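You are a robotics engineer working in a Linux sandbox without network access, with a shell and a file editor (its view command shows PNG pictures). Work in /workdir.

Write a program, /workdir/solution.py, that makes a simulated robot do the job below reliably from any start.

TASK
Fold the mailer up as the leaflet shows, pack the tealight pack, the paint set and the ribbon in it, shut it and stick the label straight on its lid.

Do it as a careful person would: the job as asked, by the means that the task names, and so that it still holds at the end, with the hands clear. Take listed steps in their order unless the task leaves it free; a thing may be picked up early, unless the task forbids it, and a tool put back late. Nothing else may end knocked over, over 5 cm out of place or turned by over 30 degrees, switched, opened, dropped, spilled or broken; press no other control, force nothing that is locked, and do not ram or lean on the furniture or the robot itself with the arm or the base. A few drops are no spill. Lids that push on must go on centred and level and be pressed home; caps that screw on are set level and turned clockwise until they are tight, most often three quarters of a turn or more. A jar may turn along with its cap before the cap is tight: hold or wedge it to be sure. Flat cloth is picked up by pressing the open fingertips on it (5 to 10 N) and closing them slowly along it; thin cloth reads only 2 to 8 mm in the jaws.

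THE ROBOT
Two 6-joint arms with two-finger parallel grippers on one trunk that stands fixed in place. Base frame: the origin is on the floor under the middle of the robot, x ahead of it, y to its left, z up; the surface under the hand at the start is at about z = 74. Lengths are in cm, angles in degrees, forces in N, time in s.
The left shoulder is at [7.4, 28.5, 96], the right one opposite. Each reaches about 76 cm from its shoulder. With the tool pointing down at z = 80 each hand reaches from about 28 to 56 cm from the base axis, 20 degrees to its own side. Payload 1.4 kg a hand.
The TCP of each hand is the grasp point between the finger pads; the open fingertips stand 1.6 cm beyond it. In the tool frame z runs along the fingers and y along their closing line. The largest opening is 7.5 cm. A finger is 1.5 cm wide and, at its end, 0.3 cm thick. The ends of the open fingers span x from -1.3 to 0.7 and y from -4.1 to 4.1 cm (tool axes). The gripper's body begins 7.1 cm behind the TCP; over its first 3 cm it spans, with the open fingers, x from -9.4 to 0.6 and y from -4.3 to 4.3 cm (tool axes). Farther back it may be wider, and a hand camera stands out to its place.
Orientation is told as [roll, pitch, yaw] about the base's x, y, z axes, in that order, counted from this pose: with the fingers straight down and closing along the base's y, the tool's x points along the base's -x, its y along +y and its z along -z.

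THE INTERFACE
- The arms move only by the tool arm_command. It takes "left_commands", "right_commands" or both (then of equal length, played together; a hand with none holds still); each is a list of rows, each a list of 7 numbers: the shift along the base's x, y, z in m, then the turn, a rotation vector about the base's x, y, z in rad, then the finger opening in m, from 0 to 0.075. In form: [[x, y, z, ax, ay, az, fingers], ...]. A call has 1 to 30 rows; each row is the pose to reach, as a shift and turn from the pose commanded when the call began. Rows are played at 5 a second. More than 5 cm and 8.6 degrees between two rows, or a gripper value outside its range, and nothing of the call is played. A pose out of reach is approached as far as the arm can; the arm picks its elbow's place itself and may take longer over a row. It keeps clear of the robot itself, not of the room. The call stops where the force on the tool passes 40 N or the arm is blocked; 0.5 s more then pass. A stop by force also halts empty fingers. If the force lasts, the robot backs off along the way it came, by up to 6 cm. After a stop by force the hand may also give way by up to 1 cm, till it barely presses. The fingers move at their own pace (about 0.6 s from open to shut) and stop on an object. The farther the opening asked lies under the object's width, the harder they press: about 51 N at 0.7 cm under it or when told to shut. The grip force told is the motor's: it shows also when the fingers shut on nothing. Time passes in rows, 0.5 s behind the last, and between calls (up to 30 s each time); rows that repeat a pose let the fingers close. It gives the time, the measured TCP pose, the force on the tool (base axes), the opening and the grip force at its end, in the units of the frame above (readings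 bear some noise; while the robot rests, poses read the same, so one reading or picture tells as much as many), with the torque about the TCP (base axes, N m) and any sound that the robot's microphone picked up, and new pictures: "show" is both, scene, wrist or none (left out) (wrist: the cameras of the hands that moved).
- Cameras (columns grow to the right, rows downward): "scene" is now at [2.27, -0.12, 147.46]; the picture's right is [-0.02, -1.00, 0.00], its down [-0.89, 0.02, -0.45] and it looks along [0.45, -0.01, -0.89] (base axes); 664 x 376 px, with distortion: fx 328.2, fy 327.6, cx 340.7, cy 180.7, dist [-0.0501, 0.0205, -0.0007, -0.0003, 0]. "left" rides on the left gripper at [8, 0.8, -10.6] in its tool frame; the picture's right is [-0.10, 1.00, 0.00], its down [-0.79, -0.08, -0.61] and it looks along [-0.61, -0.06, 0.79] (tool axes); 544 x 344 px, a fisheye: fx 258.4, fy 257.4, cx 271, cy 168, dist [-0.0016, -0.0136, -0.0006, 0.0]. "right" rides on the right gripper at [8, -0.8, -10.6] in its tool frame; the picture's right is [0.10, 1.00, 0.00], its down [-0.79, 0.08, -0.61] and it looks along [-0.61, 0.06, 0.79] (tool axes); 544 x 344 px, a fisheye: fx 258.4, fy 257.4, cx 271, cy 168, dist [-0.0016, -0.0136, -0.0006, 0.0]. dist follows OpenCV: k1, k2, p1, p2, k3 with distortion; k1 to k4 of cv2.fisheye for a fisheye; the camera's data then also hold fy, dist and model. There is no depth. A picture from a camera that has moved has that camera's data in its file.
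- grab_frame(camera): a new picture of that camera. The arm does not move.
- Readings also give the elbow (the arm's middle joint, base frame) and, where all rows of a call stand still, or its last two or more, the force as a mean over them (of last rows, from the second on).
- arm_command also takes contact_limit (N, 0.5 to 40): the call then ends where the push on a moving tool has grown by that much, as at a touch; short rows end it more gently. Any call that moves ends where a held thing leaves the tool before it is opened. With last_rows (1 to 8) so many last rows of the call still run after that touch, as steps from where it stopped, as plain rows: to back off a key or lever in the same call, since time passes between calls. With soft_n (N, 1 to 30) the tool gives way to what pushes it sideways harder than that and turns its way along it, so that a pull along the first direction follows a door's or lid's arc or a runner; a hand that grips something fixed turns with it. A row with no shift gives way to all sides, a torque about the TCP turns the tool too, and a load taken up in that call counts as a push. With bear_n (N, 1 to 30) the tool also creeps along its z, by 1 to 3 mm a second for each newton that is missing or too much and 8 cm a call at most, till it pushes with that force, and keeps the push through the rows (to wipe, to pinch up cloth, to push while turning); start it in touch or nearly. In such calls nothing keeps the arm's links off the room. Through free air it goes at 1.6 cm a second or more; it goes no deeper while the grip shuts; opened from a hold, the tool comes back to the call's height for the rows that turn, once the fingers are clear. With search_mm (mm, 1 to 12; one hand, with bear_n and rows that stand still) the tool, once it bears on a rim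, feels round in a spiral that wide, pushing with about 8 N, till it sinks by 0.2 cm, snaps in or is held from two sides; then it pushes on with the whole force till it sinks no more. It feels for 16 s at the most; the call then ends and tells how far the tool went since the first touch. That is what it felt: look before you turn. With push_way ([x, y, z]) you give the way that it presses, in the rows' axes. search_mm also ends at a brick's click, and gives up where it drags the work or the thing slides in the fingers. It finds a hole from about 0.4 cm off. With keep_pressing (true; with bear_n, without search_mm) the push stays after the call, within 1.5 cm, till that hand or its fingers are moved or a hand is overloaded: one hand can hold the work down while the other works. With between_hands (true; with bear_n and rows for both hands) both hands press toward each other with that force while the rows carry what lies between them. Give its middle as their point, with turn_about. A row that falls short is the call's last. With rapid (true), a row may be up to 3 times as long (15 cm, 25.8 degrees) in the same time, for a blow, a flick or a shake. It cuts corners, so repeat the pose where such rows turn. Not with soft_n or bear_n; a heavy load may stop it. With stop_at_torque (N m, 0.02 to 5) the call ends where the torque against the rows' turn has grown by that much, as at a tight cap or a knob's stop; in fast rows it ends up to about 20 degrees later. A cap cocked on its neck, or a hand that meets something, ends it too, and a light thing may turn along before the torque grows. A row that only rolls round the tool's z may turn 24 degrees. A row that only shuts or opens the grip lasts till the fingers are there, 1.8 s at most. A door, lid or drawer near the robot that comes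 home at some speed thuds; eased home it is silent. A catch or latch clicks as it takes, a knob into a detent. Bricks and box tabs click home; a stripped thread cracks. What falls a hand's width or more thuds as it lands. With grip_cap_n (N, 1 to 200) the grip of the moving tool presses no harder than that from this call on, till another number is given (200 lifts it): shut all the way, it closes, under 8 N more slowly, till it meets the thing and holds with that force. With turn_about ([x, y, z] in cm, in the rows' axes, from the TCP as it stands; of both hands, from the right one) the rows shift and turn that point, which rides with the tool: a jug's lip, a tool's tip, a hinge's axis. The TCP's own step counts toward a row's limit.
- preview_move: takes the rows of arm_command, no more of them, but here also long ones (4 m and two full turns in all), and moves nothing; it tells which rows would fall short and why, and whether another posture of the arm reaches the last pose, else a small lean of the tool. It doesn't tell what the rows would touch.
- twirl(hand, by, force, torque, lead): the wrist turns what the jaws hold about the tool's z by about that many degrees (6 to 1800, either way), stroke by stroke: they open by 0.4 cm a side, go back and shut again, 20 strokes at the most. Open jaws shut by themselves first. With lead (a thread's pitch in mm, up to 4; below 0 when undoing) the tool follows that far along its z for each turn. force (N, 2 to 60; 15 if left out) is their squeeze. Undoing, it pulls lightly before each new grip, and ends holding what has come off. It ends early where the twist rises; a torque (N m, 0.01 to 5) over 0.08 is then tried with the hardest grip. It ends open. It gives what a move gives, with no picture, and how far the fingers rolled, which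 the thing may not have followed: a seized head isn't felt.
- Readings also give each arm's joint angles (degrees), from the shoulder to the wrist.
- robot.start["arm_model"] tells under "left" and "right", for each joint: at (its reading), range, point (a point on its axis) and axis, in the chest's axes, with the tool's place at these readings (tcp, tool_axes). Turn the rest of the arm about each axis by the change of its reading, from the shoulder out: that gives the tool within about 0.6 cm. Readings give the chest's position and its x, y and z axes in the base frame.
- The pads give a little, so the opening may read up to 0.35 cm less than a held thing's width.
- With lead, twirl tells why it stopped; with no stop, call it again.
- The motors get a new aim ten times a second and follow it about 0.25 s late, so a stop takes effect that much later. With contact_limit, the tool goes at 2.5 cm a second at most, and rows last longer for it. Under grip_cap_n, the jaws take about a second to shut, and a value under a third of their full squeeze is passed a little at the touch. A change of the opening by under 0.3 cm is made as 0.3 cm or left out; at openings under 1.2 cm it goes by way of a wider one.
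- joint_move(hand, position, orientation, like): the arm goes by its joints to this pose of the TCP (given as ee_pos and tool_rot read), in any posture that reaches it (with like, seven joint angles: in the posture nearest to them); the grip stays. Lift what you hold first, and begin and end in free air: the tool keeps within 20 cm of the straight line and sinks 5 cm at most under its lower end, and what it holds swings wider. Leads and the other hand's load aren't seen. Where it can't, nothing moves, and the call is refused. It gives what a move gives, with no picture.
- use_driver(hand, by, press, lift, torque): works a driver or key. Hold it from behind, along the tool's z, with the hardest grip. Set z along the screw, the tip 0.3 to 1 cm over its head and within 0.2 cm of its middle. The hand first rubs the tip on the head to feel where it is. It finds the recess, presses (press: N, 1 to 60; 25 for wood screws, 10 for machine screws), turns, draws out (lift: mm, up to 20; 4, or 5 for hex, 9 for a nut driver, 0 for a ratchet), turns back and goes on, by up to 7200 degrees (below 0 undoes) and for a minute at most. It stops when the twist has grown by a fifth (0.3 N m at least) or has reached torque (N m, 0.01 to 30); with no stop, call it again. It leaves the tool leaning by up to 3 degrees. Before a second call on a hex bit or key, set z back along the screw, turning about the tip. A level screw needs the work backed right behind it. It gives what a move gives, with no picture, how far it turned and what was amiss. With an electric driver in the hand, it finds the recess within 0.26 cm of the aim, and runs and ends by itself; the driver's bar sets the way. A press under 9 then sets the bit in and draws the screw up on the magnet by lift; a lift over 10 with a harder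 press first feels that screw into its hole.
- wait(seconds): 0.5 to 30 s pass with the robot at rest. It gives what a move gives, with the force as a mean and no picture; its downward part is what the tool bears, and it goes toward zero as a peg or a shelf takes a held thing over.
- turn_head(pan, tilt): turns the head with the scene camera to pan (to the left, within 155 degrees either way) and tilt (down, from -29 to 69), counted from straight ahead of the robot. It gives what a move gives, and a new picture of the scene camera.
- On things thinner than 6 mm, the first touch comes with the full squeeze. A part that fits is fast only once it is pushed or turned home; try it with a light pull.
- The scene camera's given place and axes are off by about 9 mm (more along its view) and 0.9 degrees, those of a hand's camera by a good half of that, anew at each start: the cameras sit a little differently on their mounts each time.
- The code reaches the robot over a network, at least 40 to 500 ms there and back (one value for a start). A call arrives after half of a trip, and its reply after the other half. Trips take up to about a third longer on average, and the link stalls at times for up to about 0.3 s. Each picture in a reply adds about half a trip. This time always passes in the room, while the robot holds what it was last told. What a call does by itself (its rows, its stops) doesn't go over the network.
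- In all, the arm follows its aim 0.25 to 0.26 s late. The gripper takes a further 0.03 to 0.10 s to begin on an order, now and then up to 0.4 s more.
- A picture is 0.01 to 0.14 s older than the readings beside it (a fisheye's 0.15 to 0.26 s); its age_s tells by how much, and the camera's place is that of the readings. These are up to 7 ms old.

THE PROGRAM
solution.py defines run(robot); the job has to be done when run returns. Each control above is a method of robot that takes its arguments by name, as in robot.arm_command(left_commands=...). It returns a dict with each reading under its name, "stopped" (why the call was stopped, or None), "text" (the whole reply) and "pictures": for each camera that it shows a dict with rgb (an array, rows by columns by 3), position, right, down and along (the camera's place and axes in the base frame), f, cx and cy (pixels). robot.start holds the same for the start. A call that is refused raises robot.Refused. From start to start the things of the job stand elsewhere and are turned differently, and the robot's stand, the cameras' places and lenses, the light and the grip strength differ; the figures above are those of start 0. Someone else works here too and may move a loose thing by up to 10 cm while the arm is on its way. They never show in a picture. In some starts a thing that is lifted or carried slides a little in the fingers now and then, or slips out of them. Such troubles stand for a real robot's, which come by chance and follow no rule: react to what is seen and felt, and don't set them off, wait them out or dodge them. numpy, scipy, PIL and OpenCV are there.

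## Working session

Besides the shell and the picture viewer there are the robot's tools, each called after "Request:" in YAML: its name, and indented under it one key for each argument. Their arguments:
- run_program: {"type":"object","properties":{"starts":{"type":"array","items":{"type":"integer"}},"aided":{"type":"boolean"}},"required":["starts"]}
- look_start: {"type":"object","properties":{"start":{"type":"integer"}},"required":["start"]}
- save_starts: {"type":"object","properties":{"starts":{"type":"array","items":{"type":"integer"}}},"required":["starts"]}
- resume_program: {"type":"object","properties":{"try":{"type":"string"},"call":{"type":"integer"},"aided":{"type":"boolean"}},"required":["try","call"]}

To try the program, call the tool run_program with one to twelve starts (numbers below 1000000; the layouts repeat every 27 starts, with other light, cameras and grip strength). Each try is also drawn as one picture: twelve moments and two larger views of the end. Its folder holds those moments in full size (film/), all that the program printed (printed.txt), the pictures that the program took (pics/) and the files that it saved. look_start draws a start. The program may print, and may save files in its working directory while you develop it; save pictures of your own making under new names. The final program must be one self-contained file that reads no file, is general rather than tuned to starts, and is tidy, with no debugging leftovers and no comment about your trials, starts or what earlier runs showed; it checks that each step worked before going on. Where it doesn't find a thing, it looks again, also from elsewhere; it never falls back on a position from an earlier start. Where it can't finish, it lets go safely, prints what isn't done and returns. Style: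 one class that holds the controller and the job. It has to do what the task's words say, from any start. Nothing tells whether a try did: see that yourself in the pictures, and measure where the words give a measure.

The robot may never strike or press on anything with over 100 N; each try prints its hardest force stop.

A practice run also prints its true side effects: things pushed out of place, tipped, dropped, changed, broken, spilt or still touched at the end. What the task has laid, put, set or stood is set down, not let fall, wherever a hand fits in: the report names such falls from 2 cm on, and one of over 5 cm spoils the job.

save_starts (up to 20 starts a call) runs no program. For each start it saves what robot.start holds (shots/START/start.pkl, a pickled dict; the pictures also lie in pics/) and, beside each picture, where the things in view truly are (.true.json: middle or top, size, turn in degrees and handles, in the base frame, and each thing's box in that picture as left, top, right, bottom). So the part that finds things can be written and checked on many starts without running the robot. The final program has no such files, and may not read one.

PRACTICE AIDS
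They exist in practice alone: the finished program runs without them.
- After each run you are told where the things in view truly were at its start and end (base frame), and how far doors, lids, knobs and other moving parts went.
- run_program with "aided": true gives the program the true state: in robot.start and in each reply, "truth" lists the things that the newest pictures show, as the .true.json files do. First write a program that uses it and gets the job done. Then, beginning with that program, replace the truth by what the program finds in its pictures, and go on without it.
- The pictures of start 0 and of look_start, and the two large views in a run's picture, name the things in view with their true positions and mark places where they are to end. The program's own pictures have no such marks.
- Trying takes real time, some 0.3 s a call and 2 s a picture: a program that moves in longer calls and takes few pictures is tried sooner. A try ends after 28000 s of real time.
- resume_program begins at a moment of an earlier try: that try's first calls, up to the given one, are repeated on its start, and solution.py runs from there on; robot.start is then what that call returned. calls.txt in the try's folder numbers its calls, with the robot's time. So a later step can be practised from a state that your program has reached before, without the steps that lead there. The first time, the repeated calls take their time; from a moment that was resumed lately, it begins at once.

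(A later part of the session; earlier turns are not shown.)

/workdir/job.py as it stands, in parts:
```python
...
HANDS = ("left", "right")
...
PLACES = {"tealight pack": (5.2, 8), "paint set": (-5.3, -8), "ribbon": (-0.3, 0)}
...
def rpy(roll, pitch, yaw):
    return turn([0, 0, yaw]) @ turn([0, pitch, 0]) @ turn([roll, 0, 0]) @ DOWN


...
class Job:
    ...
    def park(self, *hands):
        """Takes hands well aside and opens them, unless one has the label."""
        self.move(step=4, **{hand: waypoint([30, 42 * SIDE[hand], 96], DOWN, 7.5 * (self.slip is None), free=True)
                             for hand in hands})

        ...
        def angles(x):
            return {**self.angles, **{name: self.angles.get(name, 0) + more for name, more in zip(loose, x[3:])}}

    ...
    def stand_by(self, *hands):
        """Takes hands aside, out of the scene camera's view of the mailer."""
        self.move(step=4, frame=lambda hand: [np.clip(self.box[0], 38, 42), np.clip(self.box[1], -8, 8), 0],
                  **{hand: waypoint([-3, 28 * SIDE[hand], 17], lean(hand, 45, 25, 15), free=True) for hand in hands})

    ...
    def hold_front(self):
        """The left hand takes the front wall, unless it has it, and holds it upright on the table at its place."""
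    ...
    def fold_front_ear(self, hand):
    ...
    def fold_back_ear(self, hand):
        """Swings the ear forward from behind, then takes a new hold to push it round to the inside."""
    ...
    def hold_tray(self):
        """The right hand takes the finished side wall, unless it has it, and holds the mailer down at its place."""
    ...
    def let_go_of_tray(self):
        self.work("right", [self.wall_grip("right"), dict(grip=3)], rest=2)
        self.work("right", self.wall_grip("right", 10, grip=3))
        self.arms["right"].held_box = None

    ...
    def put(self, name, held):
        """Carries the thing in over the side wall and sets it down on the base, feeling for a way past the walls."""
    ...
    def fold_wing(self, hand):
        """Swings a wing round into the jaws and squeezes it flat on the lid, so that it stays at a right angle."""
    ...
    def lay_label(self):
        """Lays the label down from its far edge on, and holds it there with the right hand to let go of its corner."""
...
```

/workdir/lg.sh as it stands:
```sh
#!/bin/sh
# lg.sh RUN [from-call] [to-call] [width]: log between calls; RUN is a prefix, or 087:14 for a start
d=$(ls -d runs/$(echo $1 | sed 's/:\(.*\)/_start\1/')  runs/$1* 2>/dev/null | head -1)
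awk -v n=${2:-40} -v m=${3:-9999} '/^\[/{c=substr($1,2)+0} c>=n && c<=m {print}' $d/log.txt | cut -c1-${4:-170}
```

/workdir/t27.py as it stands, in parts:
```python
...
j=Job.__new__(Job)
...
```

View /workdir/view/a.png

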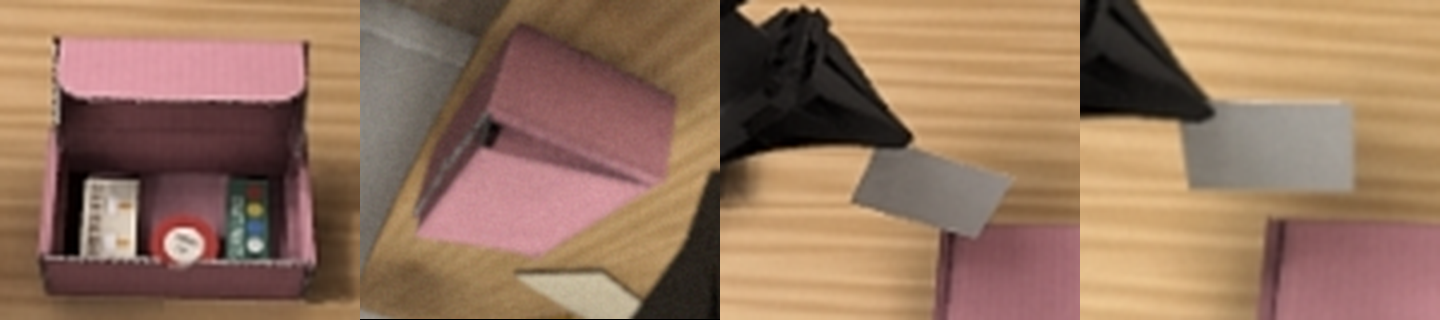

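```bash
cd /workdir && for d in runs/126_start{143,146,147,148,150,152,156,157,158,160}; do awk '/^== shut/{p=1} /^== label/{p=0} p' $d/log.txt | grep 'shut_lid' | tail -2 | sed 's/shut_lid:[0-9]*//' | cut -c1-120 | tr '\n' ' '; echo; done; cat geo2.py | head -50; sed -n '/^def run/,$p' hook.py; sed -n '/def halt/,/def play/p;/def work/,/def folded/p;/def park/,/def at/p' job.py
```

```text
[740]   F=89 T=88 L=91 | d[-0.6,0.4,1] L[-5.8,0.3,6.2]F[-1,0,8]g7.5/0 [742]    | d[-0.6,0.4,1] L[-6.5,6.8,16.2]F[0,-1,0]g7.5/0 
[812]   F=89 T=88 L=91 | d[-1.2,0.1,2] L[-5.6,0.4,6.2]F[0,0,8]g7.5/0 [814]    | d[-1.2,0.1,2] L[-6.4,6.8,16.1]F[1,0,-1]g7.5/0 
[793]   F=89 T=88 L=91 | d[-0.6,0.6,2] L[-5.7,0.6,6.2]F[0,0,9]g7.5/0 [795]    | d[-0.6,0.6,2] L[-6.6,6.8,16.4]F[0,0,-1]g7.5/0 
[724]   F=89 T=88 L=91 | d[-0.8,0.6,2] L[-6.1,0.5,6.2]F[-2,0,11]g7.5/0 [726]    | d[-0.8,0.6,2] L[-6.8,7.0,16.3]F[1,0,-1]g7.5/0 
[640]   F=89 T=88 L=91 | d[-0.6,0.4,2] L[-6.0,0.5,6.2]F[-1,1,10]g7.5/0 [642]    | d[-0.6,0.4,2] L[-6.9,7.0,16.1]F[1,0,-1]g7.5/0 
[864]   T=88 L=91 | d[-1.1,0.7,1] L[-6.4,0.7,6.2]F[-1,2,9]g7.5/0 [866]    | d[-1.1,0.6,1] L[-7.0,7.2,16.0]F[0,-1,0]g7.5/0 
[1005]   F=89 T=88 L=91 | d[-1.4,-0.0,2] L[-5.7,0.3,6.2]F[-1,0,7]g7.5/0 [1007]    | d[-1.4,-0.0,2] L[-6.4,6.6,16.1]F[-1,0,0]g7.5/0 
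[714]   F=89 T=88 L=91 | d[-1.4,0.5,1] L[-5.9,0.3,6.3]F[-1,1,11]g7.5/0 [716]    | d[-1.4,0.4,1] L[-6.9,7.0,16.1]F[-1,-1,-1]g7.5/0 
[788]   T=88 L=91 | d[-1.0,0.3,1] L[-5.8,0.4,6.2]F[0,1,10]g7.5/0 [790]    | d[-1.0,0.3,1] L[-6.8,6.9,16.0]F[0,-1,0]g7.5/0 
[801]   F=89 T=88 L=91 | d[-0.6,0.1,0] L[-5.9,0.5,6.3]F[-1,1,10]g7.5/0 [803]    | d[-0.6,0.1,0] L[-6.5,6.8,16.3]F[0,-1,-1]g7.5/0 
"""clearances in the mailer frame for the new job"""
from dry2 import *
from scipy.spatial import ConvexHull
src=open('geo.py').read(); exec(src[src.index('FZ='):src.index('def local(')].replace('PANELS[name][3]','PANELS[name][2]'))
def pts(hand,g):
    c,lab=cloud(hand,g.get('grip',0)); return c@g['rot'].T+g['tip'],lab
def clear(hand,g,A,lim=.8,roll=None):
    p,lab=pts(hand,g); s=''
    if p[:,2].min()<lim: s+=f" table:{lab[p[:,2].argmin()]}={p[:,2].min():.1f}"
    if roll: p=(p-[0,roll[1],0])@turn([-np.sign(roll[1])*roll[0],0,0])+[0,roll[1],0]
    for n in PANELS:
        d=pdist(n,A,p)
        for l in sorted(set(lab[d<lim])): s+=f" {n}:{l}={d[lab==l].min():.1f}"
    return s
J=Dry([40,0,0])
def marg(hand,g,boxes=((40,-3,0),(38,-3,0),(40,7,0),(38,7,0))):
    return ' '.join('%.1f'%J.margin(hand,J.placed(g,b)) for b in boxes)
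def run(robot):
    j = Dev(Counted(robot))
    def logged(step):
        def go():
            try: step()
            except Exception:
                log('TROUBLE', [f'{f.name}:{f.lineno}' for f in traceback.extract_tb(sys.exc_info()[2])[1:]], repr(sys.exc_info()[1]))
                try: j.look()
                except Exception: pass
                if not RETRY: raise KeyboardInterrupt
                raise
        return go
    try:
        if RESUME:
            import glob
            sts = [(p, pickle.load(open(p, 'rb'))) for r in (RESUME if isinstance(RESUME, list) else [RESUME]) for p in glob.glob('/workdir/runs/%s*/ck_%s.pkl' % r)]
            p, st = min(sts, key=lambda e: sum(abs(e[1]['job']['arms'][h].q - j.read_joints(h)).sum() for h in HANDS) if 'seen' not in e[1] else sum(abs(e[1]['seen'][h] - j.read_joints(h)).sum() for h in HANDS))
            first = p.split('ck_')[1][:-4]; first = {'pai': 'tea', 'rib': 'tea'}.get(first, first); log('resumed', p); st['job']['filled'] = None if isinstance(st['job'].get('filled'), dict) else st['job'].get('filled'); j.__dict__.update(st['job']); j.robot.n = st['n']; fix(j)
        for name, (what, step, creases) in list(zip(NAMES, j.steps()))[NAMES.index(first) if RESUME else 0:]:
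            j.save(name)
            if name == UNTIL: break
            if not j.attempt(what, logged(step), creases): log('FAILED', name); return
        else: j.save('end')
        extra(j)
    except (Exception, KeyboardInterrupt):
        log('FAILED', [f'{f.name}:{f.lineno}' for f in traceback.extract_tb(sys.exc_info()[2])], repr(sys.exc_info()[1]))
RETRY = True
RESUME = None; UNTIL = None; WATCH = {}
def extra(j): pass
def fix(j): pass
def _slip(s):
    r = Job.label_slip(s); log('    slip', r, [(s.local(np.array(t['centre']) - np.r_[s.gauge[:2], 0]) - s.local(s.where('left')), t['yaw'], t['tilt']) for t in s.robot.truth if t['name'] == 'label']); return r
Dev.label_slip = _slip
    def halt(self):
        """Takes the plan back to where the arms have got to."""
        for hand, arm in self.arms.items():
            arm.q, arm.push = self.read_joints(hand), np.zeros(6)

    def play(self, rows, **options):
    def park(self, *hands):
        """Takes hands well aside and opens them, unless one has the label."""
        self.move(step=4, **{hand: waypoint([30, 42 * SIDE[hand], 96], DOWN, 7.5 * (self.slip is None), free=True)
                             for hand in hands})

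    # ---------------------------------------------------------------- the mailer's frame

    @staticmethod
    def at(points, box):
    def work(self, hand=None, path=None, **more):
        """Moves through waypoints in the mailer's frame."""
        self.move(frame=self.box_for, **({hand: path} if hand else {}), **more)

    def drive(self, hand, goal, tolerance=0.5):
        """Goes to a waypoint against a crease, the harder the farther it falls short; gives what is still missing."""
        self.work(hand, goal)
        arm = self.arms[hand]
        way = arm.push[:3] / np.linalg.norm(arm.push[:3])
        for left in range(4, -1, -1):
            miss = (self.aim(hand)["tip"] - self.where(hand)) @ way
            if miss < tolerance or not left:
                return miss
            self.move(**{hand: dict(push=arm.push[:3] + way * min(1.3 * miss, 2.5))})

    @staticmethod
    def folded(name, points, angles):
```

```bash
cd /workdir && cat dry2.py; sed -n '/def margin/,/def read_pose/p;/def relocate/,/def cut_edges/p;/def poke/,/def project/p' job.py
```

```text
from job import *
import pickle,sys
class Rob:
    start=pickle.load(open('shots/5/start.pkl','rb'))
class Dry(Job):
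    def __init__(s,box):
        super().__init__(Rob); s.box=s.place=np.array(box,float); s.M={}; s.w=.3; s.low={}
    def play(s,rows,**k): pass
    def locate(s,*a): return 0
    def settle(s,h): pass
    def width(s,h): return getattr(s,'w',7.5)
    def where(s,h): return s.aim(h)['tip']
    def choose_place(s,*a): s.park(*HANDS); return s.box
    def leg(s,arm,goal,step):
        tip,rot=s.true_pose(arm,arm.q); m=s.ik(arm,goal.get('tip',tip),goal.get('rot',rot))[1]
        f=sys._getframe(1)
        while f.f_code.co_name in('add_rows','move','work','drive','approach'): f=f.f_back
        k=f.f_code.co_name+':'+arm.hand[0]; s.M[k]=min(s.M.get(k,(99,0)),(m,f.f_lineno))
        first,last=arm.q,s.ik(arm,goal.get('tip',tip),goal.get('rot',rot))[0]
        return 1,lambda p:last
    def frame_for_label(s,h): return s.box
    def peel_label(s): return True
    def find_thing(s,*a): return Job.find_thing(s,*a) if a[0] else SimpleNamespace(centre=s.at([0,0,6],s.box),yaw=0)
    def look(s,*a): pass
    def holds(s,n): return True
    clicks=property(lambda s:2,lambda s,v:None)
    def follow_slide(s,*a): pass
def phase(j,n):
    j.park(*HANDS)
    if n==0:
        h="right" if j.box[1]>3 else "left"; j.stand_by(*HANDS); j.lift_front_edge(h,-5); j.bend_front(h); j.hold_front(); j.fold_front_ear('right'); j.fold_back(); j.fold_back_ear('right'); j.fold_side('right')
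    if n==1: j.w=.8; j.carry_tray(j.box); j.fold_front_ear('left'); j.fold_back_ear('left'); j.fold_side('left'); j.let_go_of_tray()
    if n==2:
        for name in PLACES:
            for back in (26,34): j.put(name,SimpleNamespace(centre=rpy(0,-back,0).T@[.4,0,.5],rot=rpy(0,-back,0).T,back=back))
        j.angles['front']=90; j.fold_lid_flaps(); j.shut_lid(); j.stick_label()
if __name__=='__main__':
  for n in range(3):
    print('phase',n)
    for x in (36,38,40,42,44):
        o=[]
        for y in range(-12,15,4):
            j=Dry([x,y,0]); phase(j,n); k=min(j.M,key=j.M.get); o.append('%4.1f %-12s'%(j.M[k][0],k[:7]+k[-1]+str(j.M[k][1])))
        print(x,' '.join(o))
    def margin(self, hand, *goals):
        return min(self.ik(self.arms[hand], goal["tip"], goal["rot"])[1] for goal in goals)

    def read_pose(self, hand):
    def poke(self, name, u, v, angles, rot, gap, force=0.0, grip=0.0, finger=0, **more):
        """The waypoint where the fingertips, or one of them, push the outside of a panel folded to these angles."""
        point, ahead = self.folded(name, [(u, v, -gap), (u, v, 1 - gap)], angles)
        return waypoint(point + finger * rot[:, 1] * grip / 2, rot, grip, force * (ahead - point), **more)

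    # ---------------------------------------------------------------- cameras

    @staticmethod
    def project(camera, points):
    def relocate(self, creases):
        """Finds the mailer again when it isn't known how far these creases are bent."""
        camera = self.look()
        if self.angles.get("front", 0) > 60 and self.angles.get("right_inner", 0) < 85:
            self.angles["front"] = 60
        for name in [*creases, *creases[:-1]]:
            known, fits = self.angles, []
            for angle in (known.get(name, 0), -10, 15, 40, 65, 90):
                self.angles = {**known, name: angle}
                fits.append(self.fit_mailer(camera, [name], 4))
            best = max(filter(None, fits), key=lambda fit: fit.matched - 2 * fit.wrong, default=None)
            self.box, self.angles = (best.box, best.angles) if best else (self.box, known)

    def cut_edges(self, camera):
        def margin(hand):
            goals = [self.placed(goal, box) for goal in (
                self.straddle(hand, -5, 24, grip=7.4), self.pinch(hand, 50, station=4), self.straddle(hand, 43),
                self.pinch(hand, 120, station=4))]
            return min(self.margin(hand, *goals), np.inf if self.clear_of_trunk(hand, goals[:2]) else -0.1)

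        return max(((hand, margin(hand)) for hand in HANDS), key=lambda item: item[1])

    def slide_blank(self):
        """Presses the open fingers on the blank and slides it, turned as it is, till its front wall is within reach."""
        x, y, yaw = self.box
        if x > 38.8 + 0.3 * max(y - 6, 0) and self.front_hand(self.box)[1] > 0:
            return
        spots = [[ahead, np.clip(y, -9, 9), yaw] for ahead in (40, 41, 42)]
        goal = self.choose_place(ROOM_BLANK, next((spot for spot in spots if self.front_hand(spot)[1] > 0), spots[0]))
        for _ in range(3):
            if np.linalg.norm((goal - self.box)[:2]) < 1.2:
                return
            touches = {hand: waypoint([1, 0, CARD] - 0.65 * rot[:, 0], rot, 7.5, -5 * UP)
                       for hand in HANDS for rot in [lean(hand, 90, 30, 0)]}
            hand = max(HANDS, key=lambda hand: self.margin(hand, *(self.placed(touches[hand], box)
                                                                   for box in (self.box, goal))))
            arm, touch = self.arms[hand], touches[hand]
            self.approach(hand, beside(touch, 8 * UP, free=True))
            self.work(hand, [beside(touch, UP), {**touch, "step": 1}])
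            arm.held_box = self.box
            for _ in range(6):
                miss = (goal - self.box) * [1, 1, 0]
                if np.linalg.norm(miss) < 0.5:
                    break
                arm.held_box = arm.held_box + miss * min(1.3, 4 / np.linalg.norm(miss))
                self.work(hand, touch, step=1.2, rest=3)
                self.locate()
            arm.held_box = None
            self.work(hand, [touch, beside(touch, UP), beside(touch, 8 * UP)])
            self.stand_by(hand)
            self.locate()
        raise RuntimeError("the blank didn't slide to its place")

    def stand_by(self, *hands):
        """Takes hands aside, out of the scene camera's view of the mailer."""
        self.move(step=4, frame=lambda hand: [np.clip(self.box[0], 38, 42), np.clip(self.box[1], -8, 8), 0],
                  **{hand: waypoint([-3, 28 * SIDE[hand], 17], lean(hand, 45, 25, 15), free=True) for hand in hands})

    def approach(self, hand, path, *loose):
        """Brings a hand near the mailer, and follows it if it has been moved meanwhile."""
        for _ in range(3):
            self.work(hand, path, step=3.5, rest=2)
            if self.locate(*loose) < 1.5:
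                return

    @staticmethod
    def front_axes(hand, angle):
        """The ways up the front wall, into the mailer and along the crease away from that hand."""
        return np.array([[-cos(angle), 0, sin(angle)], [sin(angle), 0, cos(angle)], [0, -SIDE[hand], 0]])

    def straddle(self, hand, angle, press=0, lift=0, span=6.8, **more):
        """One finger stands on the base just behind the front crease, the other at the front wall's edge."""
        up, into, along = self.front_axes(hand, angle)
        rot, heel = facing(along * sin(25) - into * cos(25), -along), [-5.05, 0, CARD] - 4 * along
        tip, force = heel + up * span / 2 - 0.65 * rot[:, 0], [3 if lift else 0, 0, -press]
        return waypoint(tip, rot, push=np.r_[force, np.cross(heel - tip, force) + [0, lift, 0]], **more)

    def pinch(self, hand, angle, press=0, lift=0, height=3.25, station=6, **more):
        """The fingers have the front wall between them, press its crease on the table and bend it with lift."""
        up, _, along = self.front_axes(hand, angle)
        force = -press * UP
        return waypoint([-5.62, 0, CARD / 2] - station * along + height * up,
                        facing(along * sin(30) - up * cos(30), -along),
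                        push=np.r_[force, np.cross(-height * up, force) + [0, lift, 0]], **more)

    def lift_front_edge(self, hand, tilt, squeeze):
        """Nips the flat front wall between its edge and the base and tilts it up; tells whether it came."""
        top = next((angle for angle in (51, 47, 43)
                    if self.margin(hand, self.placed(self.straddle(hand, angle), self.box)) > 0.5), 39)
        flat = self.straddle(hand, tilt, span=7.2, grip=7.4)
        self.approach(hand, beside(flat, 7 * UP, free=True), "front")
        self.work(hand, beside(flat, 1.5 * UP))
        self.settle(hand)
        self.work(hand, [{**flat, "step": 0.7}, self.straddle(hand, tilt, 20, span=7.2, grip=7.4)])
        self.work(hand, [dict(grip=6.9), dict(rows=2), self.straddle(hand, tilt + 1.5, 24, grip=6.9, rows=2)],
                  grip_cap_n=squeeze)
        self.work(hand, dict(grip=0), rest=5)
        self.work(hand, [self.straddle(hand, angle, 24, min(28, 10 + 2 * angle), rows=3)
                         for angle in np.linspace(3, top, 8)], rest=10)
        lifted = self.width(hand) > 5
        self.work(hand, self.straddle(hand, top, 10, grip=7.5), rest=4)
        self.work(hand, [self.straddle(hand, top, grip=7.5), beside(self.straddle(hand, 30, grip=7.5), 5 * UP)],
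                  grip_cap_n=200)
        self.angles["front"] = 25 if lifted else 8
        self.locate("front")
        return self.angles["front"] > 15

    def carry(self, hand, hold):
        """The hand that has the mailer in this hold carries it to its place, and again if it has slid or slipped."""
        arm, goal = self.arms[hand], self.place
        hold = beside(hold, (self.local(self.where(hand)) - hold["tip"]) * UP)
        for _ in range(3):
            if (abs(self.place - self.box) < [0.8, 1.2, 3]).all() or self.width(hand) < 0.12:
                break
            lifted = beside(hold, 0.5 * UP, step=1.2)
            self.work(hand, lifted)
            self.box, arm.held_box = self.place, goal
            self.work(hand, lifted, rest=2)
            self.settle(hand)
            self.work(hand, {**hold, "push": -6 * UP}, rest=2)
            self.locate()
            goal = goal + np.clip(self.place - self.box, [-2, -2, -6], [2, 2, 6])
        if self.width(hand) < 0.12:
            raise RuntimeError("the mailer slipped out of the fingers")

    def bend_front(self, hand):
        """Takes the lifted front wall between the fingers and bends it well over; tells whether it was caught."""
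        def pinch(*args, **more):
            return self.pinch(hand, *args, station=4, **more)

        slope = np.clip(self.angles["front"] + 29, 48, 60)
        under = -0.8 * self.front_axes(hand, slope)[1]
        self.work(hand, [pinch(70, height=10, grip=5.4), beside(pinch(slope, height=7.3, grip=5.4), 1.4 * under),
                         beside(pinch(slope, height=3.5, grip=5.4), under, step=1)])
        self.work(hand, pinch(slope, 2, 20, 3.5, rows=5), rest=5)
        pinched = self.width(hand) > 0.12
        if pinched:
            self.work(hand, [pinch(angle, 6, 30, 3.5) for angle in range(65, 121, 5)], rest=3)
            self.work(hand, [pinch(angle, 0, 0, 3.8) for angle in (110, 100, 90)])
            self.angles["front"], height = 90, self.where(hand)[2] - TABLE
            self.locate()
            self.carry(hand, pinch(90))
            self.work(hand, [pinch(angle, 2, 0, height) for angle in (90, 78, 70, 64)])
            self.angles["front"] = 62
        self.release_front(hand, 62, 4)
        return pinched

    def hold_front(self):
        """The left hand takes the front wall, unless it has it, and holds it upright on the table at its place."""
        for _ in range(3):
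            if self.arms["left"].held_box is not None:
                break
            self.approach("left", self.pinch("left", max(self.angles["front"], 75), height=13, grip=3, free=True))
            angle = self.angles["front"]
            self.work("left", self.pinch("left", angle, height=7.3, grip=3))
            self.settle("left")
            self.work("left", [self.pinch("left", angle, grip=3, step=1.5), dict(grip=0, rows=2)], rest=3)
            if 0.12 < self.width("left") < 0.7:
                self.arms["left"].held_box, self.angles["front"] = self.box, 90
                self.work("left", [self.pinch("left", to, 6, 18 * (angle < 80)) for to in np.linspace(angle, 90, 3)])
            else:
                self.release_front("left", angle)
        if self.arms["left"].held_box is None:
            raise RuntimeError("the front wall can't be held")
        self.locate()
        self.carry("left", self.pinch("left", 90))
        self.work("left", self.pinch("left", 87, 10, 16))

    def release_front(self, hand="left", angle=90, station=6):
        self.work(hand, [dict(push=(0, 0, 0)), dict(grip=3.2)], rest=3)
        self.work(hand, [self.pinch(hand, angle, height=7.5, station=station, grip=3.2),
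                         self.pinch(hand, max(angle, 75), height=13, station=station, grip=3.2)])
        self.arms[hand].held_box = None

    def fold_front(self):
        """Bends the front wall so far that it can be held by its faces."""
        self.place = self.choose_place(ROOM_RIGHT, [39.5, np.clip(self.box[1], -1, 3), 0], 1.1)
        for tilt, squeeze in ((-5, 13), (-6, 16), (-4, 11)):
            self.locate("front")
            self.slide_blank()
            hand = self.front_hand(self.box)[0]
            self.stand_by(*HANDS)
            bent = (self.angles["front"] > 15 or self.lift_front_edge(hand, tilt, squeeze)) and self.bend_front(hand)
            if hand == "right" or not bent:
                self.stand_by(hand)
            if bent:
                self.locate("front")
                return
        raise RuntimeError("the front wall's edge can't be lifted")

    # ---------------------------------------------------------------- back wall, ears and side walls

    def under_lid(self, angle, effort=1):
        """The right fingertips push the lid, and with it the back wall, from behind."""
        radius, yaw, out, back, gap = (np.interp(angle, [23, 45, 65, 90, 120], keys) for keys in (
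            [16.2, 12.6, 10.5, 9.8, 8.3], [13, 7, 3, 0, 0], [70, 70, 70, 66, 55], [4, 4, 3, 0, 0],
            [1.6, 1.5, 1.3, 0.9, 0.5]))
        return self.poke("lid", 5.62 + radius, -6, {"back": angle}, turn([0, 0, -yaw]) @ lean("right", 0, out, back),
                         gap, effort * (0.24 * angle + 4.2) / radius)

    def behind_back(self, angle, force):
        out, gap = (np.interp(angle, [90, 120, 150, 165], keys) for keys in ([58, 50, 26, 12], [0.8, 0.5, 0.3, 0.2]))
        return self.poke("back", 10.92, -5, {"back": angle}, lean("right", 0, out, 0), gap, force)

    def raise_lid(self, pivot):
        """Tips the blank over the line at v = pivot to get under the lid, and pushes it up and well over."""
        hold, under = partial(self.pinch, "left"), self.under_lid(23, 0)
        self.hold_front()
        self.work("left", hold(80, 0, 8))
        self.locate()
        self.work(left=[rolled(hold(80, 0, 8), roll, pivot) for roll in (8, 16, 24)],
                  right=backed(under, 12, free=True))
        self.work("right", [beside(under, [-2, -9.5, -1.5]), under])
        self.work(left=[rolled(hold(80, 0, 8), 16, 14.6), rolled(hold(82, 0, 10), 8, 14.6), hold(85, 12, 15)],
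< truncated lines 272-670 >
...12, -5], [4, 4, 4.6, 5]))
            push = -(force + ahead / 40) * np.array([cos(ahead + 3), 0, sin(ahead + 3)])
            goal = self.tuck_grip(6, ahead, back, 3.7, grip, push=push)
            self.work(left=beside(goal, self.lid_shift(), push=push), right=dict(push=[-push[0] / 2, 0, -6]), rest=2)
            u, _, z = (self.local(self.where("left")) - goal["rot"][:, 1] * grip / 2 - self.lid_shift()
                       - self.folded("tuck", [22.95, 0, 0], {"back": 90, "lid": 6}))
            tuck = atan(-u, z) - 2
            force += np.clip((ahead - tuck - 2) / 12, -0.6, 0.7)
            if tuck > 98 or not 2 < np.hypot(u, z) < 5.4:
                break
        bent = tuck > 98 and 2 < np.hypot(u, z) < 5.4
        if bent:
            self.work("left", [beside(self.tuck_grip(6, tuck, -8, 3.7), self.lid_shift(), push=-press * UP, rows=4)
                               for tuck, press in ((115, 6), (130, 5), (148, 3.5))], rest=3)
            self.work("left", [self.tuck_grip(6, 115, -5, 3.8), self.tuck_grip(6, 90, 0, 3.8, 5.5)])
        loose = self.tuck_grip(6, 50, 0, 4.4, 6.5)
        self.work("left", [beside(loose, (0 if bent else 3) * UP), beside(loose, [0, 12, 3])], right=dict(push=-6 * UP))
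        return bent

    def lid_shift(self):
        """How far the lid has pushed the right hand aside."""
        return (self.local(self.where("right")) - self.local(self.aim("right")["tip"])) * [1, 1, 0]

    def fold_tuck(self):
        """The right hand holds the lid by its edge while the left one bends the tuck flap."""
        self.place_tray()
        self.stand_by(*HANDS)
        for _ in range(3):
            around = self.lid_grip(np.clip(self.angles["lid"], -15, 0), grip=7)
            self.approach("right", beside(around, [0, -11, 0], free=True), "lid")
            self.work("right", [around, self.lid_grip(3, grip=5), self.lid_grip(5)], rest=3)
            self.work("right", self.lid_grip(5, 6))
            self.angles["lid"] = 5
            self.locate()
            held = self.width("right") > 0.12 and self.local(self.where("right"))[1] > -8.1
            bent = held and any(self.bend_tuck() for _ in range(3))
            self.work("right", self.lid_grip(5, grip=5), rest=2)
            self.work("right", beside(self.lid_grip(5, grip=5), [0, -9, 0]))
            if bent:
                self.angles["tuck"] = 78
                return
        raise RuntimeError("the tuck flap can't be bent")

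    def shut_lid(self):
        """Keeps the tuck flap bent under while the lid swings down behind the front wall, then presses it home."""
        def swing(lid, tuck, grip=None, back=0):
            back += lid - np.interp(lid, [6, 45], [16, 30])
            push = np.interp(lid, [20, 50], [-0.8, 0]), 0, np.interp(lid, [20, 60], [-3.4, -2.4])
            return self.tuck_grip(lid, tuck, back, 3.6, grip, np.interp(lid, [6, 45], [50, 35]), push)

        def press(lid, back, grip, force):
            rot = sideways("left", 35, back)
            return self.poke("lid", 19.93, 0, {"back": 90, "lid": lid}, rot, 0.2, force, grip, -1)

        start = max(self.lid_angle() + 3, 6)
        if start < 65:
            over = beside(swing(start, 50, 6.5, 10), 0.2 * UP)
            self.approach("left", beside(over, [0, 13, 0], free=True))
            self.work("left", [over, {**swing(start, 88, 5, 5), "push": -UP},
                               *({**swing(start, tuck, back=2), "push": -2 * UP} for tuck in (110, 128))], rest=2)
            for lid, tuck in ((25, 130), (45, 132), (55, 132), (65, 132), (75, 128)):
                if lid > start and self.drive("left", swing(lid, tuck), 0.4) > 1.3:
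                    self.work("left", [beside(goal, 0) for goal in (swing(start, 120), swing(start, 88, 5, 5), over)]
                              + [beside(over, [0, 13, 0])])
                    for hand in HANDS[:2 * (lid < 50)]:
                        self.fold_wing(hand)
                    raise RuntimeError("something is in the lid's way")
        else:
            self.approach("left", backed(press(70, 12, 3.7, 0), 8, free=True))
        self.work("left", [{**press(*keys), "rows": 4} for keys in (
            (76, 12, 3.7, 3), (80, 5, 7.5, 4), (87, 3, 7.5, 6), (90, 3, 7.5, 8))], rest=4)
        self.work("left", [press(90, 3, 7.5, 0), backed(press(90, 3, 7.5, 0), 12)])
        self.angles["lid"] = 90
        if self.lid_angle() < 90:
            raise RuntimeError("the lid doesn't stay shut")

    # ---------------------------------------------------------------- the label

    def peel_label(self):
        """Pinches the corner that stands out of the feeder and peels the label off; gives its slip, or None."""
        found, corner = self.seek("left", "label", FEEDER), np.array([-2.4, 3.1, 0])

        def go(path, **more):
            self.move(frame=lambda hand: np.r_[found.centre[:2], found.yaw], **more,
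                      left=[{**goal, "tip": goal["tip"] + (found.centre[2] - TABLE) * UP} for goal in path])

        def peel(angle, force):
            return waypoint([-1.1 - 1.3 * cos(angle), corner[1], 1.3 * sin(angle)], label_grip(angle), step=0.7,
                            push=force * np.array([-cos(angle), 0, sin(angle)]))

        near = waypoint(corner + [-6, 2, 5], label_grip(30), 2.4)
        for _ in range(3):
            go([{**near, "free": True}], step=3.5, rest=2)
            last, found = found, self.find_thing(self.look("left"), "label", FEEDER, found.centre)
            if not found:
                return None
            if np.linalg.norm(found.centre - last.centre) < 1.5:
                break
        frame = [*found.centre[:2], found.yaw]
        pinches = [waypoint(corner, label_grip(dip), 2.4) for dip in range(12, 31, 3)]
        pinch = next((goal for goal in pinches
                      if self.margin("left", self.placed(beside(goal, [-3, 0, FEEDER]), frame)) > 0.5), pinches[-1])
        go([beside(pinch, [-3, 0, 0])], rest=2)
        self.settle("left")
        for back in (0, 0.4, 0.8):
            go([beside(pinch, [-back, 0, 0], step=0.7)], rest=2)
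            self.settle("left")
            self.move(left=dict(grip=0), rest=4, grip_cap_n=200)
            if self.width("left") < 0.2:
                break
            self.move(left=dict(grip=2.4), rest=3)
        else:
            go([beside(pinch, [-3, 0, 0]), near])
            return None
        go([peel(30, 1), peel(45, 2)])
        for force in (3, 5, 7, 9):
            go([peel(65, force)], rest=3)
            if self.where("left")[2] > found.centre[2] + 2.1:
                break
        go([waypoint(corner + [1, 0, 8], label_grip(65), step=0.7), waypoint(corner + [-3, -6, 12], label_grip(65))])
        return self.label_slip()

    def dabs(self, spots):
        """Waypoints of the right fingertips that press on these spots of the lid, one by one."""
        path = []
        for u, v in spots:
            down = waypoint([u, v, LID_TOP], lean("right", 0, 22, 10), push=-6 * UP)
            path += [beside(down, 0.9 * UP), down, down, beside(down, 0.9 * UP)]
        return path

    def lay_label(self):
        """Lays the label down from its far edge on, and holds it there with the right hand to let go of its corner."""
        def lay(angle, height=0, **more):
            return waypoint([3.3 - 5.4 * cos(angle), 3.1, LID_TOP + 5.4 * sin(angle) + height], label_grip(dip), **more)

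        slip = self.slip = self.peel_label() if self.slip is None else self.label_slip()
        if slip is None:
            raise RuntimeError("the label isn't in the fingers")
        self.locate()
        for dip in (30, 34, 38):
            if self.margin("left", self.placed(lay(11), self.box)) > 0.3:
                break
        self.approach("left", beside(lay(30, 7), [-2, 6, 0], free=True))
        self.work(left=lay(30, 2, step=1.5), right=self.beside_lid(), rest=3)
        self.settle("left")
        self.arms["left"].held_box = np.r_[self.at([-slip[0], -slip[1], 0], self.box)[:2], self.box[2] - slip[2]]
        self.slip = None
        self.work("left", [lay(30, 1.5, step=1), *(lay(angle, step=0.5) for angle in (30, 20, 11))], rest=2)
        path = self.dabs([(2.2, -3.2), (2.2, -1.1), (2.2, 1.1), (2.2, 3.2), (0, -3.2), (0, -1.1), (1.2, 0.8)])
        self.work("right", beside(path[0], UP))
        self.settle("right")
        self.work("right", path[:-1] + [dict(push=-10 * UP)], rest=2)
        loose = beside(lay(11), [0.3, 0, 0.5], grip=1.6)
        self.work("left", loose, rest=3)
        self.work("left", [*(beside(loose, [-far, 0.4 * far, 0.15 * far], step=0.7, rot=label_grip(dip + more))
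                             for far, more in ((1.5, 0), (3, 4), (4.3, 10))),
                           beside(loose, [-4, 4, 8], rot=label_grip(55))])
        self.arms["left"].held_box = None
        self.work("right", path[-1])
        self.park("left")

    @staticmethod
    def beside_lid():
        return waypoint([0, -11, LID_TOP + 7], lean("right", 0, 22, 10), free=True)

    def label_on_lid(self):
        self.park(*HANDS)
        self.locate()
        return self.find_thing(self.look(), "label", LID_TOP)

    def stick_label(self):
        """Lays the label on the lid, unless it is there, and presses all of it on."""
        if self.slip is not None or not self.label_on_lid():
            self.lay_label()
        self.approach("right", self.beside_lid())
        self.work("right", [*self.dabs([(u, v) for u in (2.2, 0, -2.2) for v in (-3.4, -1.1, 1.1, 3.4)]),
                            self.beside_lid()])
        found = self.label_on_lid()
        if not found or (abs(self.local(found.centre)[:2]) > [2.2, 4]).any() or abs(found.yaw - self.box[2]) > 10:
            raise RuntimeError("the label isn't straight on the lid")

    def label_slip(self):
        """Lets the label hang before the scene camera; gives how it has slid and turned in the fingers, or None.

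        The turn is read from the free side edge, which a twist of the label doesn't affect, less what it sags.
        """
        self.move(left=waypoint([42, 10, TABLE + 22], label_grip(100), free=True), rest=3)
        self.settle("left")
        camera, rot = self.look(), turn([0, 98, 0])
        centre = self.where("left") + rot @ [2.1, -3.1, 0]
        ways = np.array([[*0.6 * rot[:, 0], 0, 0, 0], [*0.6 * rot[:, 1], 0, 0, 0], [0, 0, 0, *6 * rot[:, 2]]])
        fit = self.fit_thing(camera, "label", self.thing_mask(camera, "label"), centre, rot, ways,
                             np.mgrid[-4:5, -4:5, -6:7].reshape(3, -1).T)
        if fit.score < 0.6:
            return None
        over_edge = np.moveaxis(np.mgrid[-2.4:2.5:0.3, -6:-3:0.05, 0:1], 0, -1)[:, :, 0]
        pixels = self.project(camera, fit.centre + over_edge @ rot.T)
        colours = [self.sample(channel, pixels) for channel in self.channels(camera)]
        step = np.linalg.norm(np.gradient(colours, axis=2), axis=0) ** 4 + 1e-9
        slope = np.polyfit(over_edge[:, 0, 0], step @ over_edge[0, :, 1] / step.sum(1), 1)[0]
        return np.r_[((fit.centre - centre) @ rot)[:2], atan(slope, 1) - 1.5]

    # ---------------------------------------------------------------- the job

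    def steps(self):
        """What is to be done, the method that does it, and the creases that it leaves in doubt if it fails."""
        def flap(name, fold):
            return f"fold the {name.replace('_', ' ')} in", partial(self.fold_flap, name, fold), [name, "lid"]

        def side(hand):
            return (f"roll the {hand} side wall over", partial(self.fold_side, hand),
                    [f"{hand}_outer", f"{hand}_inner"])

        return [("find the flat mailer", self.survey, []),
                ("raise the front wall", self.fold_front, ["front"]),
                flap("right_front_ear", self.fold_front_ear),
                ("raise the back wall", self.fold_back, ["back", "lid"]),
                flap("right_back_ear", self.fold_back_ear),
                ("set the back wall upright", self.straighten_back, ["lid"]),
                side("right"),
                ("change hands", self.change_hands, ["lid"]),
                flap("left_front_ear", self.fold_front_ear),
                flap("left_back_ear", self.fold_back_ear),
                side("left"),
                ("pack the three things", self.pack, ["lid"]),
                flap("left_wing", self.fold_wing),
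                ("bend the tuck flap", self.fold_tuck, ["lid", "tuck"]),
                flap("right_wing", self.fold_wing),
                ("shut the lid", self.shut_lid, []),
                ("stick the label on", self.stick_label, [])]

    def let_go(self):
        """Stops pushing, sets down what is carried, opens both hands and takes them clear of the work."""
        with suppress(RuntimeError, self.robot.Refused):
            self.move(**{hand: dict(push=(0, 0, 0), rows=5) for hand in HANDS})
        self.halt()
        with suppress(RuntimeError, self.robot.Refused):
            self.put_back()
        for hand, arm in self.arms.items():
            if hand == "left" and self.slip is not None:
                continue
            with suppress(RuntimeError, self.robot.Refused):
                self.move(**{hand: dict(grip=min(self.width(hand) + 2.4, 7.5), rows=2)}, rest=2, grip_cap_n=200)
                arm.held_box, here = None, self.aim(hand)
                ways = [backed(here, 9), beside(backed(here, 5), 5 * UP), beside(here, 7 * UP)]
                if here["tip"][2] < TABLE + 21:
                    self.move(step=1.5, **{hand: max(ways, key=lambda goal: min(self.margin(hand, goal), 1))})
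        for hand, arm in self.arms.items():
            with suppress(RuntimeError, self.robot.Refused):
                self.park(hand)
            with suppress(self.robot.Refused):
                self.reply = self.robot.joint_move(hand=hand, position=[30, 42 * SIDE[hand], 97.5],
                                                   orientation=[0, 0, 0], like=self.reply[hand + "_joint angles"])
                arm.sent, arm.q = (np.array([30, 42 * SIDE[hand], 97.5]), DOWN), self.read_joints(hand)

    def attempt(self, what, step, creases):
        """Does a step, beginning it anew if something goes wrong; tells whether it got done."""
        for _ in range(3):
            try:
                step()
                return True
            except (RuntimeError, self.robot.Refused) as trouble:
                print(f"Trying to {what}: {trouble}.")
                self.let_go()
                self.relocate(creases)
        return False

    def run(self):
        steps = self.steps()
        while steps and self.attempt(*steps[0]):
            steps.pop(0)
        if steps:
            print("Not done: " + "; ".join(what for what, _, _ in steps) + ".")
        else:
            print("The mailer is folded, packed, shut and labelled.")


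def run(robot):
    Job(robot).run()
```

```bash
cd /workdir && cat > show.py <<'E'
import ast,sys
s=open('job.py').read(); L=s.split('\n')
for n in ast.walk(ast.parse(s)):
    if isinstance(n,ast.FunctionDef) and n.name in sys.argv[1:]: print('\n'.join(L[n.lineno-1:n.end_lineno])+'\n')
E
cat > t34.py <<'E'
from dry2 import *
from contextlib import suppress
class D(Dry):
    def choose_place(s,*a,**k): s.park(*HANDS); return s.box
    def is_bent(s,n): return True
    def lid_angle(s): return s.angles.get('lid',0)
    def label_on_lid(s): return None
    def peel_label(s): return np.zeros(3)
    def width(s,h): return .3 if h=='left' or s.ph==2 else s.w
def tryit(f,*a):
    try: f(*a)
    except RuntimeError as e: pass
def phase(j,n):
    j.ph=n; j.edge=20; j.park(*HANDS); j.w=.8; j.angles=dict(front=90,lid=-8,back=90)
    if n==0:
        j.stand_by(*HANDS); j.hold_front(); j.fold_front_ear('right'); tryit(j.fold_back); j.fold_back_ear('right'); tryit(j.straighten_back); tryit(j.roll_side,'right'); tryit(j.press_tabs,'right')
    if n==1: j.hold_tray(); j.fold_front_ear('left'); j.fold_back_ear('left'); tryit(j.roll_side,'left'); tryit(j.press_tabs,'left'); j.let_go_of_tray()
    if n==2:
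        for name in PLACES:
            for back in (26,34): j.put(name,SimpleNamespace(centre=rpy(0,-back,0).T@[.4,0,.5],rot=rpy(0,-back,0).T,back=back))
        j.fold_wing('left'); tryit(j.fold_tuck); j.fold_wing('right'); tryit(j.shut_lid); j.lay_label()
from multiprocessing import Pool
def one(a):
    n,x,y=a; j=D([x,y,0]); phase(j,n); k=sorted(j.M,key=j.M.get)[:2]; return ' '.join('%4.1f %-13s'%(j.M[q][0],q[:7]+q[-1]+str(j.M[q][1])) for q in k[:1])
if __name__=='__main__':
  with Pool(4) as P:
    for n,ys in ((0,(-4,-1,3,7)),(1,(-6,-2,2,5)),(2,(-7,-4,-1))):
        print('phase',n,ys)
        for x in (39.5,41,42.5,44):
            print(x,' | '.join(P.map(one,[(n,x,y) for y in ys])))
E
timeout 550 python t34.py; python show.py ik
```

```text
phase 0 (-4, -1, 3, 7)
    def ik(self, arm, tip, rot):
        """Joint readings that truly put the fingertips at this pose, and about how far it is within reach."""
        error = arm.error
        mount = turn(error[9:12])
        tcp = arm.points[0] + mount.T @ (tip - rot @ (TIP + error[18:21]) - error[6:9] - arm.points[0])
        q, slack = self.solve(arm, tcp, mount.T @ rot)
        q -= error[:6]
        return q, min(slack, np.minimum(q - arm.limits[:, 0], arm.limits[:, 1] - q).min() / 4)
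multiprocessing.pool.RemoteTraceback: 
"""
Traceback (most recent call last):
  File "/workdir/t34.py", line 24, in one
    n,x,y=a; j=D([x,y,0]); phase(j,n); k=sorted(j.M,key=j.M.get)[:2]; return ' '.join('%4.1f %-13s'%(j.M[q][0],q[:7]+q[-1]+str(j.M[q][1])) for q in k[:1])
               ~^^^^^^^^^
  File "/workdir/dry2.py", line 7, in __init__
    super().__init__(Rob); s.box=s.place=np.array(box,float); s.M={}; s.w=.3; s.low={}
    ~~~~~~~~~~~~~~~~^^^^^
  File "/workdir/job.py", line 146, in __init__
    self.arms = {hand: self.make_arm(hand) for hand in HANDS}
                       ~~~~~~~~~~~~~^^^^^^
  File "/workdir/job.py", line 161, in make_arm
    grip=min(self.width(hand), 7.5), push=np.zeros(6), held_box=None, sent=self.read_pose(hand))
             ~~~~~~~~~~^^^^^^
  File "/workdir/t34.py", line 9, in width
    def width(s,h): return .3 if h=='left' or s.ph==2 else s.w
                                              ^^^^
AttributeError: 'D' object has no attribute 'ph'
"""

The above exception was the direct cause of the following exception:

Traceback (most recent call last):
  File "/workdir/t34.py", line 30, in <module>
    print(x,' | '.join(P.map(one,[(n,x,y) for y in ys])))
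                       ~~~~~^^^^^^^^^^^^^^^^^^^^^^^^^^^
AttributeError: 'D' object has no attribute 'ph'
```

```bash
cd /workdir && sed -i 's/^class D(Dry):/class D(Dry):\n    ph=0; w=.8/; s/\[:2\]; return .*/[:2]; return " ".join("%4.1f %-13s"%(j.M[q][0],q[:7]+q[-1]+str(j.M[q][1])) for q in k[:2])/' t34.py && timeout 550 python t34.py 2>&1 | tail -16
```

```text
phase 0 (-4, -1, 3, 7)
39.5  0.0 straighr1237   2.2 fold_bar1222  |  0.8 straighr1237   3.2 park:ll384    |  1.6 straighr1237   3.2 park:ll384    |  1.9 straighr1237   2.4 raise_ll1155 
41 -1.3 straighr1237   1.3 fold_bar1222  | -0.6 straighr1237   2.7 fold_bar1223  |  0.0 straighr1237   2.6 raise_lr1151  |  0.0 straighr1237   2.0 raise_lr1151 
42.5 -3.5 straighr1237   0.1 fold_bar1222  | -3.1 straighr1237   1.2 fold_bar1223  | -2.5 straighr1237   1.1 raise_lr1151  | -1.3 straighr1237   0.6 raise_lr1151 
44 -4.5 straighr1237  -2.5 fold_bar1222  | -3.7 straighr1237  -0.3 fold_bar1223  | -2.6 straighr1237  -0.4 raise_lr1151  | -2.5 straighr1237  -0.9 raise_lr1151 
phase 1 (-6, -2, 2, 5)
39.5  3.2 park:ll384     3.2 park:rr384    |  3.2 park:ll384     3.2 park:rr384    |  3.2 park:ll384     3.2 park:rr384    |  1.6 fold_bal1222   3.2 park:ll384   
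41  3.2 park:ll384     3.2 park:rr384    |  3.2 park:ll384     3.2 park:rr384    |  2.4 fold_bal1223   3.2 park:ll384    |  0.7 fold_bal1222   3.2 park:ll384   
42.5  2.3 fold_bal1223   3.2 park:ll384    |  1.8 fold_bal1223   3.2 park:ll384    |  0.9 fold_bal1223   3.2 park:ll384    | -0.7 fold_bal1222   3.2 park:ll384   
44  0.8 fold_bal1223   3.2 park:ll384    |  0.3 fold_bal1223   3.2 park:ll384    | -0.5 fold_bal1223   3.2 park:ll384    | -2.9 fold_bal1222   3.2 park:ll384   
phase 2 (-7, -4, -1)
39.5 -0.6 lay_labl1705   0.4 put:rr1442    |  0.4 put:rr1442     0.4 lay_labl1705  |  0.4 put:rr1442     1.3 lay_labl1705 
41 -0.3 lay_labl1705   0.4 put:rr1442    |  0.4 put:rr1442     0.7 lay_labl1705  |  0.4 put:rr1442     1.8 lay_labl1705 
42.5  0.1 lay_labl1705   0.4 put:rr1442    |  0.4 put:rr1442     1.0 lay_labl1705  |  0.4 put:rr1442     2.1 lay_labl1705 
44 -0.3 bend_tul1547   0.3 lay_labl1705  |  0.4 put:rr1442     0.7 bend_tul1547  |  0.4 put:rr1442     1.5 bend_tul1547 
```

```bash
cd /workdir && python show.py straighten_back fold_back_ear; ./lg.sh 126:152 150 260 150 | grep -A22 '^== back' | head -40
```

```text
    def fold_back_ear(self, hand):
        """Swings the ear forward from behind, then takes a new hold to push it round to the inside."""
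        ear, side = hand + "_back_ear", SIDE[hand]

        def swing(angle, force=0):
            yaw, out, back, u, v, gap = (np.interp(angle, [-25, 5, 50, 90], keys) for keys in (
                [0, -10, -15, -15], [55, 52, 52, 56], [0, 0, 3, 8], [7.1, 7.1, 7.5, 8], [11.9, 12.4, 13.1, 13.25],
                [1.2, 1.1, 1, 0.9]))
            return self.poke(ear, u, v * side, {"back": 89, ear: angle}, lean(hand, yaw, out, back), gap, force)

        def push(angle, force=0):
            out, back, u, wall, gap = (np.interp(angle, [20, 60, 90, 120, 150], keys) for keys in (
                [30, 28, 25, 22, 20], [28, 25, 22, 22, 22], [9, 9, 8.8, 8.4, 7.8], [88, 88, 86, 82, 79],
                [1.5, 1.7, 1.6, 1, 0.5]))
            return self.poke(ear, u, 13.25 * side, {"back": wall, ear: angle}, lean(hand, 100, out, back), gap, force)

        behind = {**swing(-25), "tip": np.array([10.8, 12 * side, 1.7])}
        self.steady_for(hand)
        self.approach(hand, beside(behind, [-3, 8 * side, 12], free=True), "lid")
        self.work(hand, [beside(behind, [0, 3.5 * side, 9]), beside(behind, [0, side, 2.5]), behind,
                         *(swing(angle, 0.5 + angle / 70) for angle in (-20, 5, 25, 45, 65, 85))], rest=2)
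        self.work(hand, [swing(60), swing(30), beside(swing(20), [0, 2.5 * side, 8]), backed(push(20), 9), push(20)])
        self.work(hand, [push(angle, 1 + angle / 70) for angle in (40, 60, 75, 90, 105, 120, 135, 150)], rest=8)
        self.work(hand, [*map(push, (130, 110, 90, 70)), backed(push(70), 8)])

    def straighten_back(self):
        """Sets the back wall upright by the lid's edge, and bends the right wing back out of the side flap's way."""
        def fork(lid, yaw, grip, gap, force=0):
            rot = turn([0, 0, yaw]) @ sideways("right", 50, lid)
            return self.poke("lid", 16.5, -7.9, {"back": 83, "lid": lid}, rot, gap, force, grip, 1)

        around, loose = fork(-15, 0, 7.5, 4.5), fork(-12, 0, 5.5, 2.8)
        self.hold_front()
        self.work("right", [beside(around, [0, -10, 2], free=True), around, fork(-8, 15, 3.5, 0.8),
                            fork(-3, 25, 0.9, 0.15, 2)], rest=4)
        self.work("right", [fork(-8, 15, 4, 1.8), loose, beside(loose, [0, -10, 2])])
        self.angles["left_back_ear"] = -33
        self.locate("lid")
```

```bash
cd /workdir && for d in runs/126_start{146,148,150,152,156,157}; do awk '/^== back/{p=1} /^== rbe/{p=0} p' $d/log.txt | grep -o 'd\[[-0-9.]*' | sed 's/d\[//' | tr '\n' ' '; echo -n " | rside: "; awk '/^== rbe/{p=1} /^== change/{p=0} p' $d/log.txt | grep -o 'd\[[-0-9.]*' | sed 's/d\[//' | sort -n | head -1 | tr '\n' ' ';  echo -n " | left: "; awk '/^== lfe/{p=1} /^== tea/{p=0} p' $d/log.txt | grep -o 'd\[[-0-9.]*' | sed 's/d\[//' | sort -n | head -1 | tr '\n' ' '; echo -n " | lid: "; awk '/^== lw/{p=1} /^== label/{p=0} p' $d/log.txt | grep -o 'd\[[-0-9.]*' | sed 's/d\[//' | sort -n | head -1; done; cat > t35.py <<'E'
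from t34 import *
def one(a):
    n,x,y,w=a; j=D([x,y,w]); phase(j,n); k=sorted(j.M,key=j.M.get)[:1]; return " ".join("%4.1f %-13s"%(j.M[q][0],q[:7]+q[-1]+str(j.M[q][1])) for q in k)
if __name__=='__main__':
  with Pool(4) as P:
    for x in (41,42,43):
      for w in (-5,-8,-11):
        print(x,w,' | '.join(P.map(one,[(0,x,y,w) for y in (-3,-1,1,3,6)])))
E
timeout 500 python t35.py
```

```text
0.0 0.1 0.3 0.3 0.3 0.0 -0.3 -0.3 -0.3 -0.3 -0.3 -0.3 -0.1  | rside: -0.0  | left: -0.2  | lid: -1.2
-0.0 -0.0 -0.1 -0.1 0.2 -0.0 -0.2 -0.2 -0.2 -0.2 -0.2 -0.2 -0.1  | rside: -0.6  | left: -0.2  | lid: -0.8
0.0 0.0 -0.2 -0.2 0.2 -0.1 -0.3 -0.3 -0.3 -0.3 -0.3 -0.3 -0.2  | rside: -0.5  | left: -0.1  | lid: -0.6
-0.0 0.1 0.2 0.2 0.0 -0.4 -0.2 -0.2 -0.2 -0.2 -0.2 -0.2 -0.2 -0.2  | rside: -0.4  | left: -0.2  | lid: -1.1
0.0 0.0 0.9 0.9 0.8 0.3 -0.5 -0.5 -0.5 -0.5 -0.5 -0.1  | rside: -0.1  | left: -0.5  | lid: -1.4
0.1 0.1 0.4 0.4 0.5 0.2 -0.1 -0.1 -0.1 -0.1 -0.1 -0.1 -0.1 -0.0  | rside: -0.2  | left: -0.2  | lid: -1.4
41 -5  1.8 straighr1237  |  2.4 straighr1237  |  2.9 straighr1237  |  3.2 park:ll384    |  3.1 straighr1237 
41 -8  3.2 park:ll384    |  3.2 park:ll384    |  3.2 park:ll384    |  2.9 lift_sir1264  |  2.2 lift_sir1264 
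41 -11  3.2 park:ll384    |  3.0 lift_sir1264  |  2.1 lift_sir1264  |  1.5 lift_sir1264  |  0.9 lift_sir1264 
42 -5  1.0 straighr1237  |  1.6 straighr1237  |  2.1 straighr1237  |  2.6 straighr1237  |  2.2 straighr1237 
42 -8  2.7 straighr1237  |  3.2 park:ll384    |  3.2 park:ll384    |  3.2 park:ll384    |  2.8 lift_sir1264 
42 -11  3.2 park:ll384    |  3.2 park:ll384    |  2.6 lift_sir1264  |  2.0 lift_sir1264  |  1.5 lift_sir1264 
43 -5  0.1 straighr1237  |  0.7 straighr1237  |  1.2 straighr1237  |  1.6 straighr1237  |  1.2 straighr1237 
43 -8  1.9 straighr1237  |  2.6 straighr1237  |  3.2 straighr1237  |  3.1 straighr1237  |  2.7 straighr1237 
43 -11  3.2 park:ll384    |  3.2 park:ll384    |  3.1 lift_sir1264  |  2.6 lift_sir1264  |  2.1 lift_sir1264 
```

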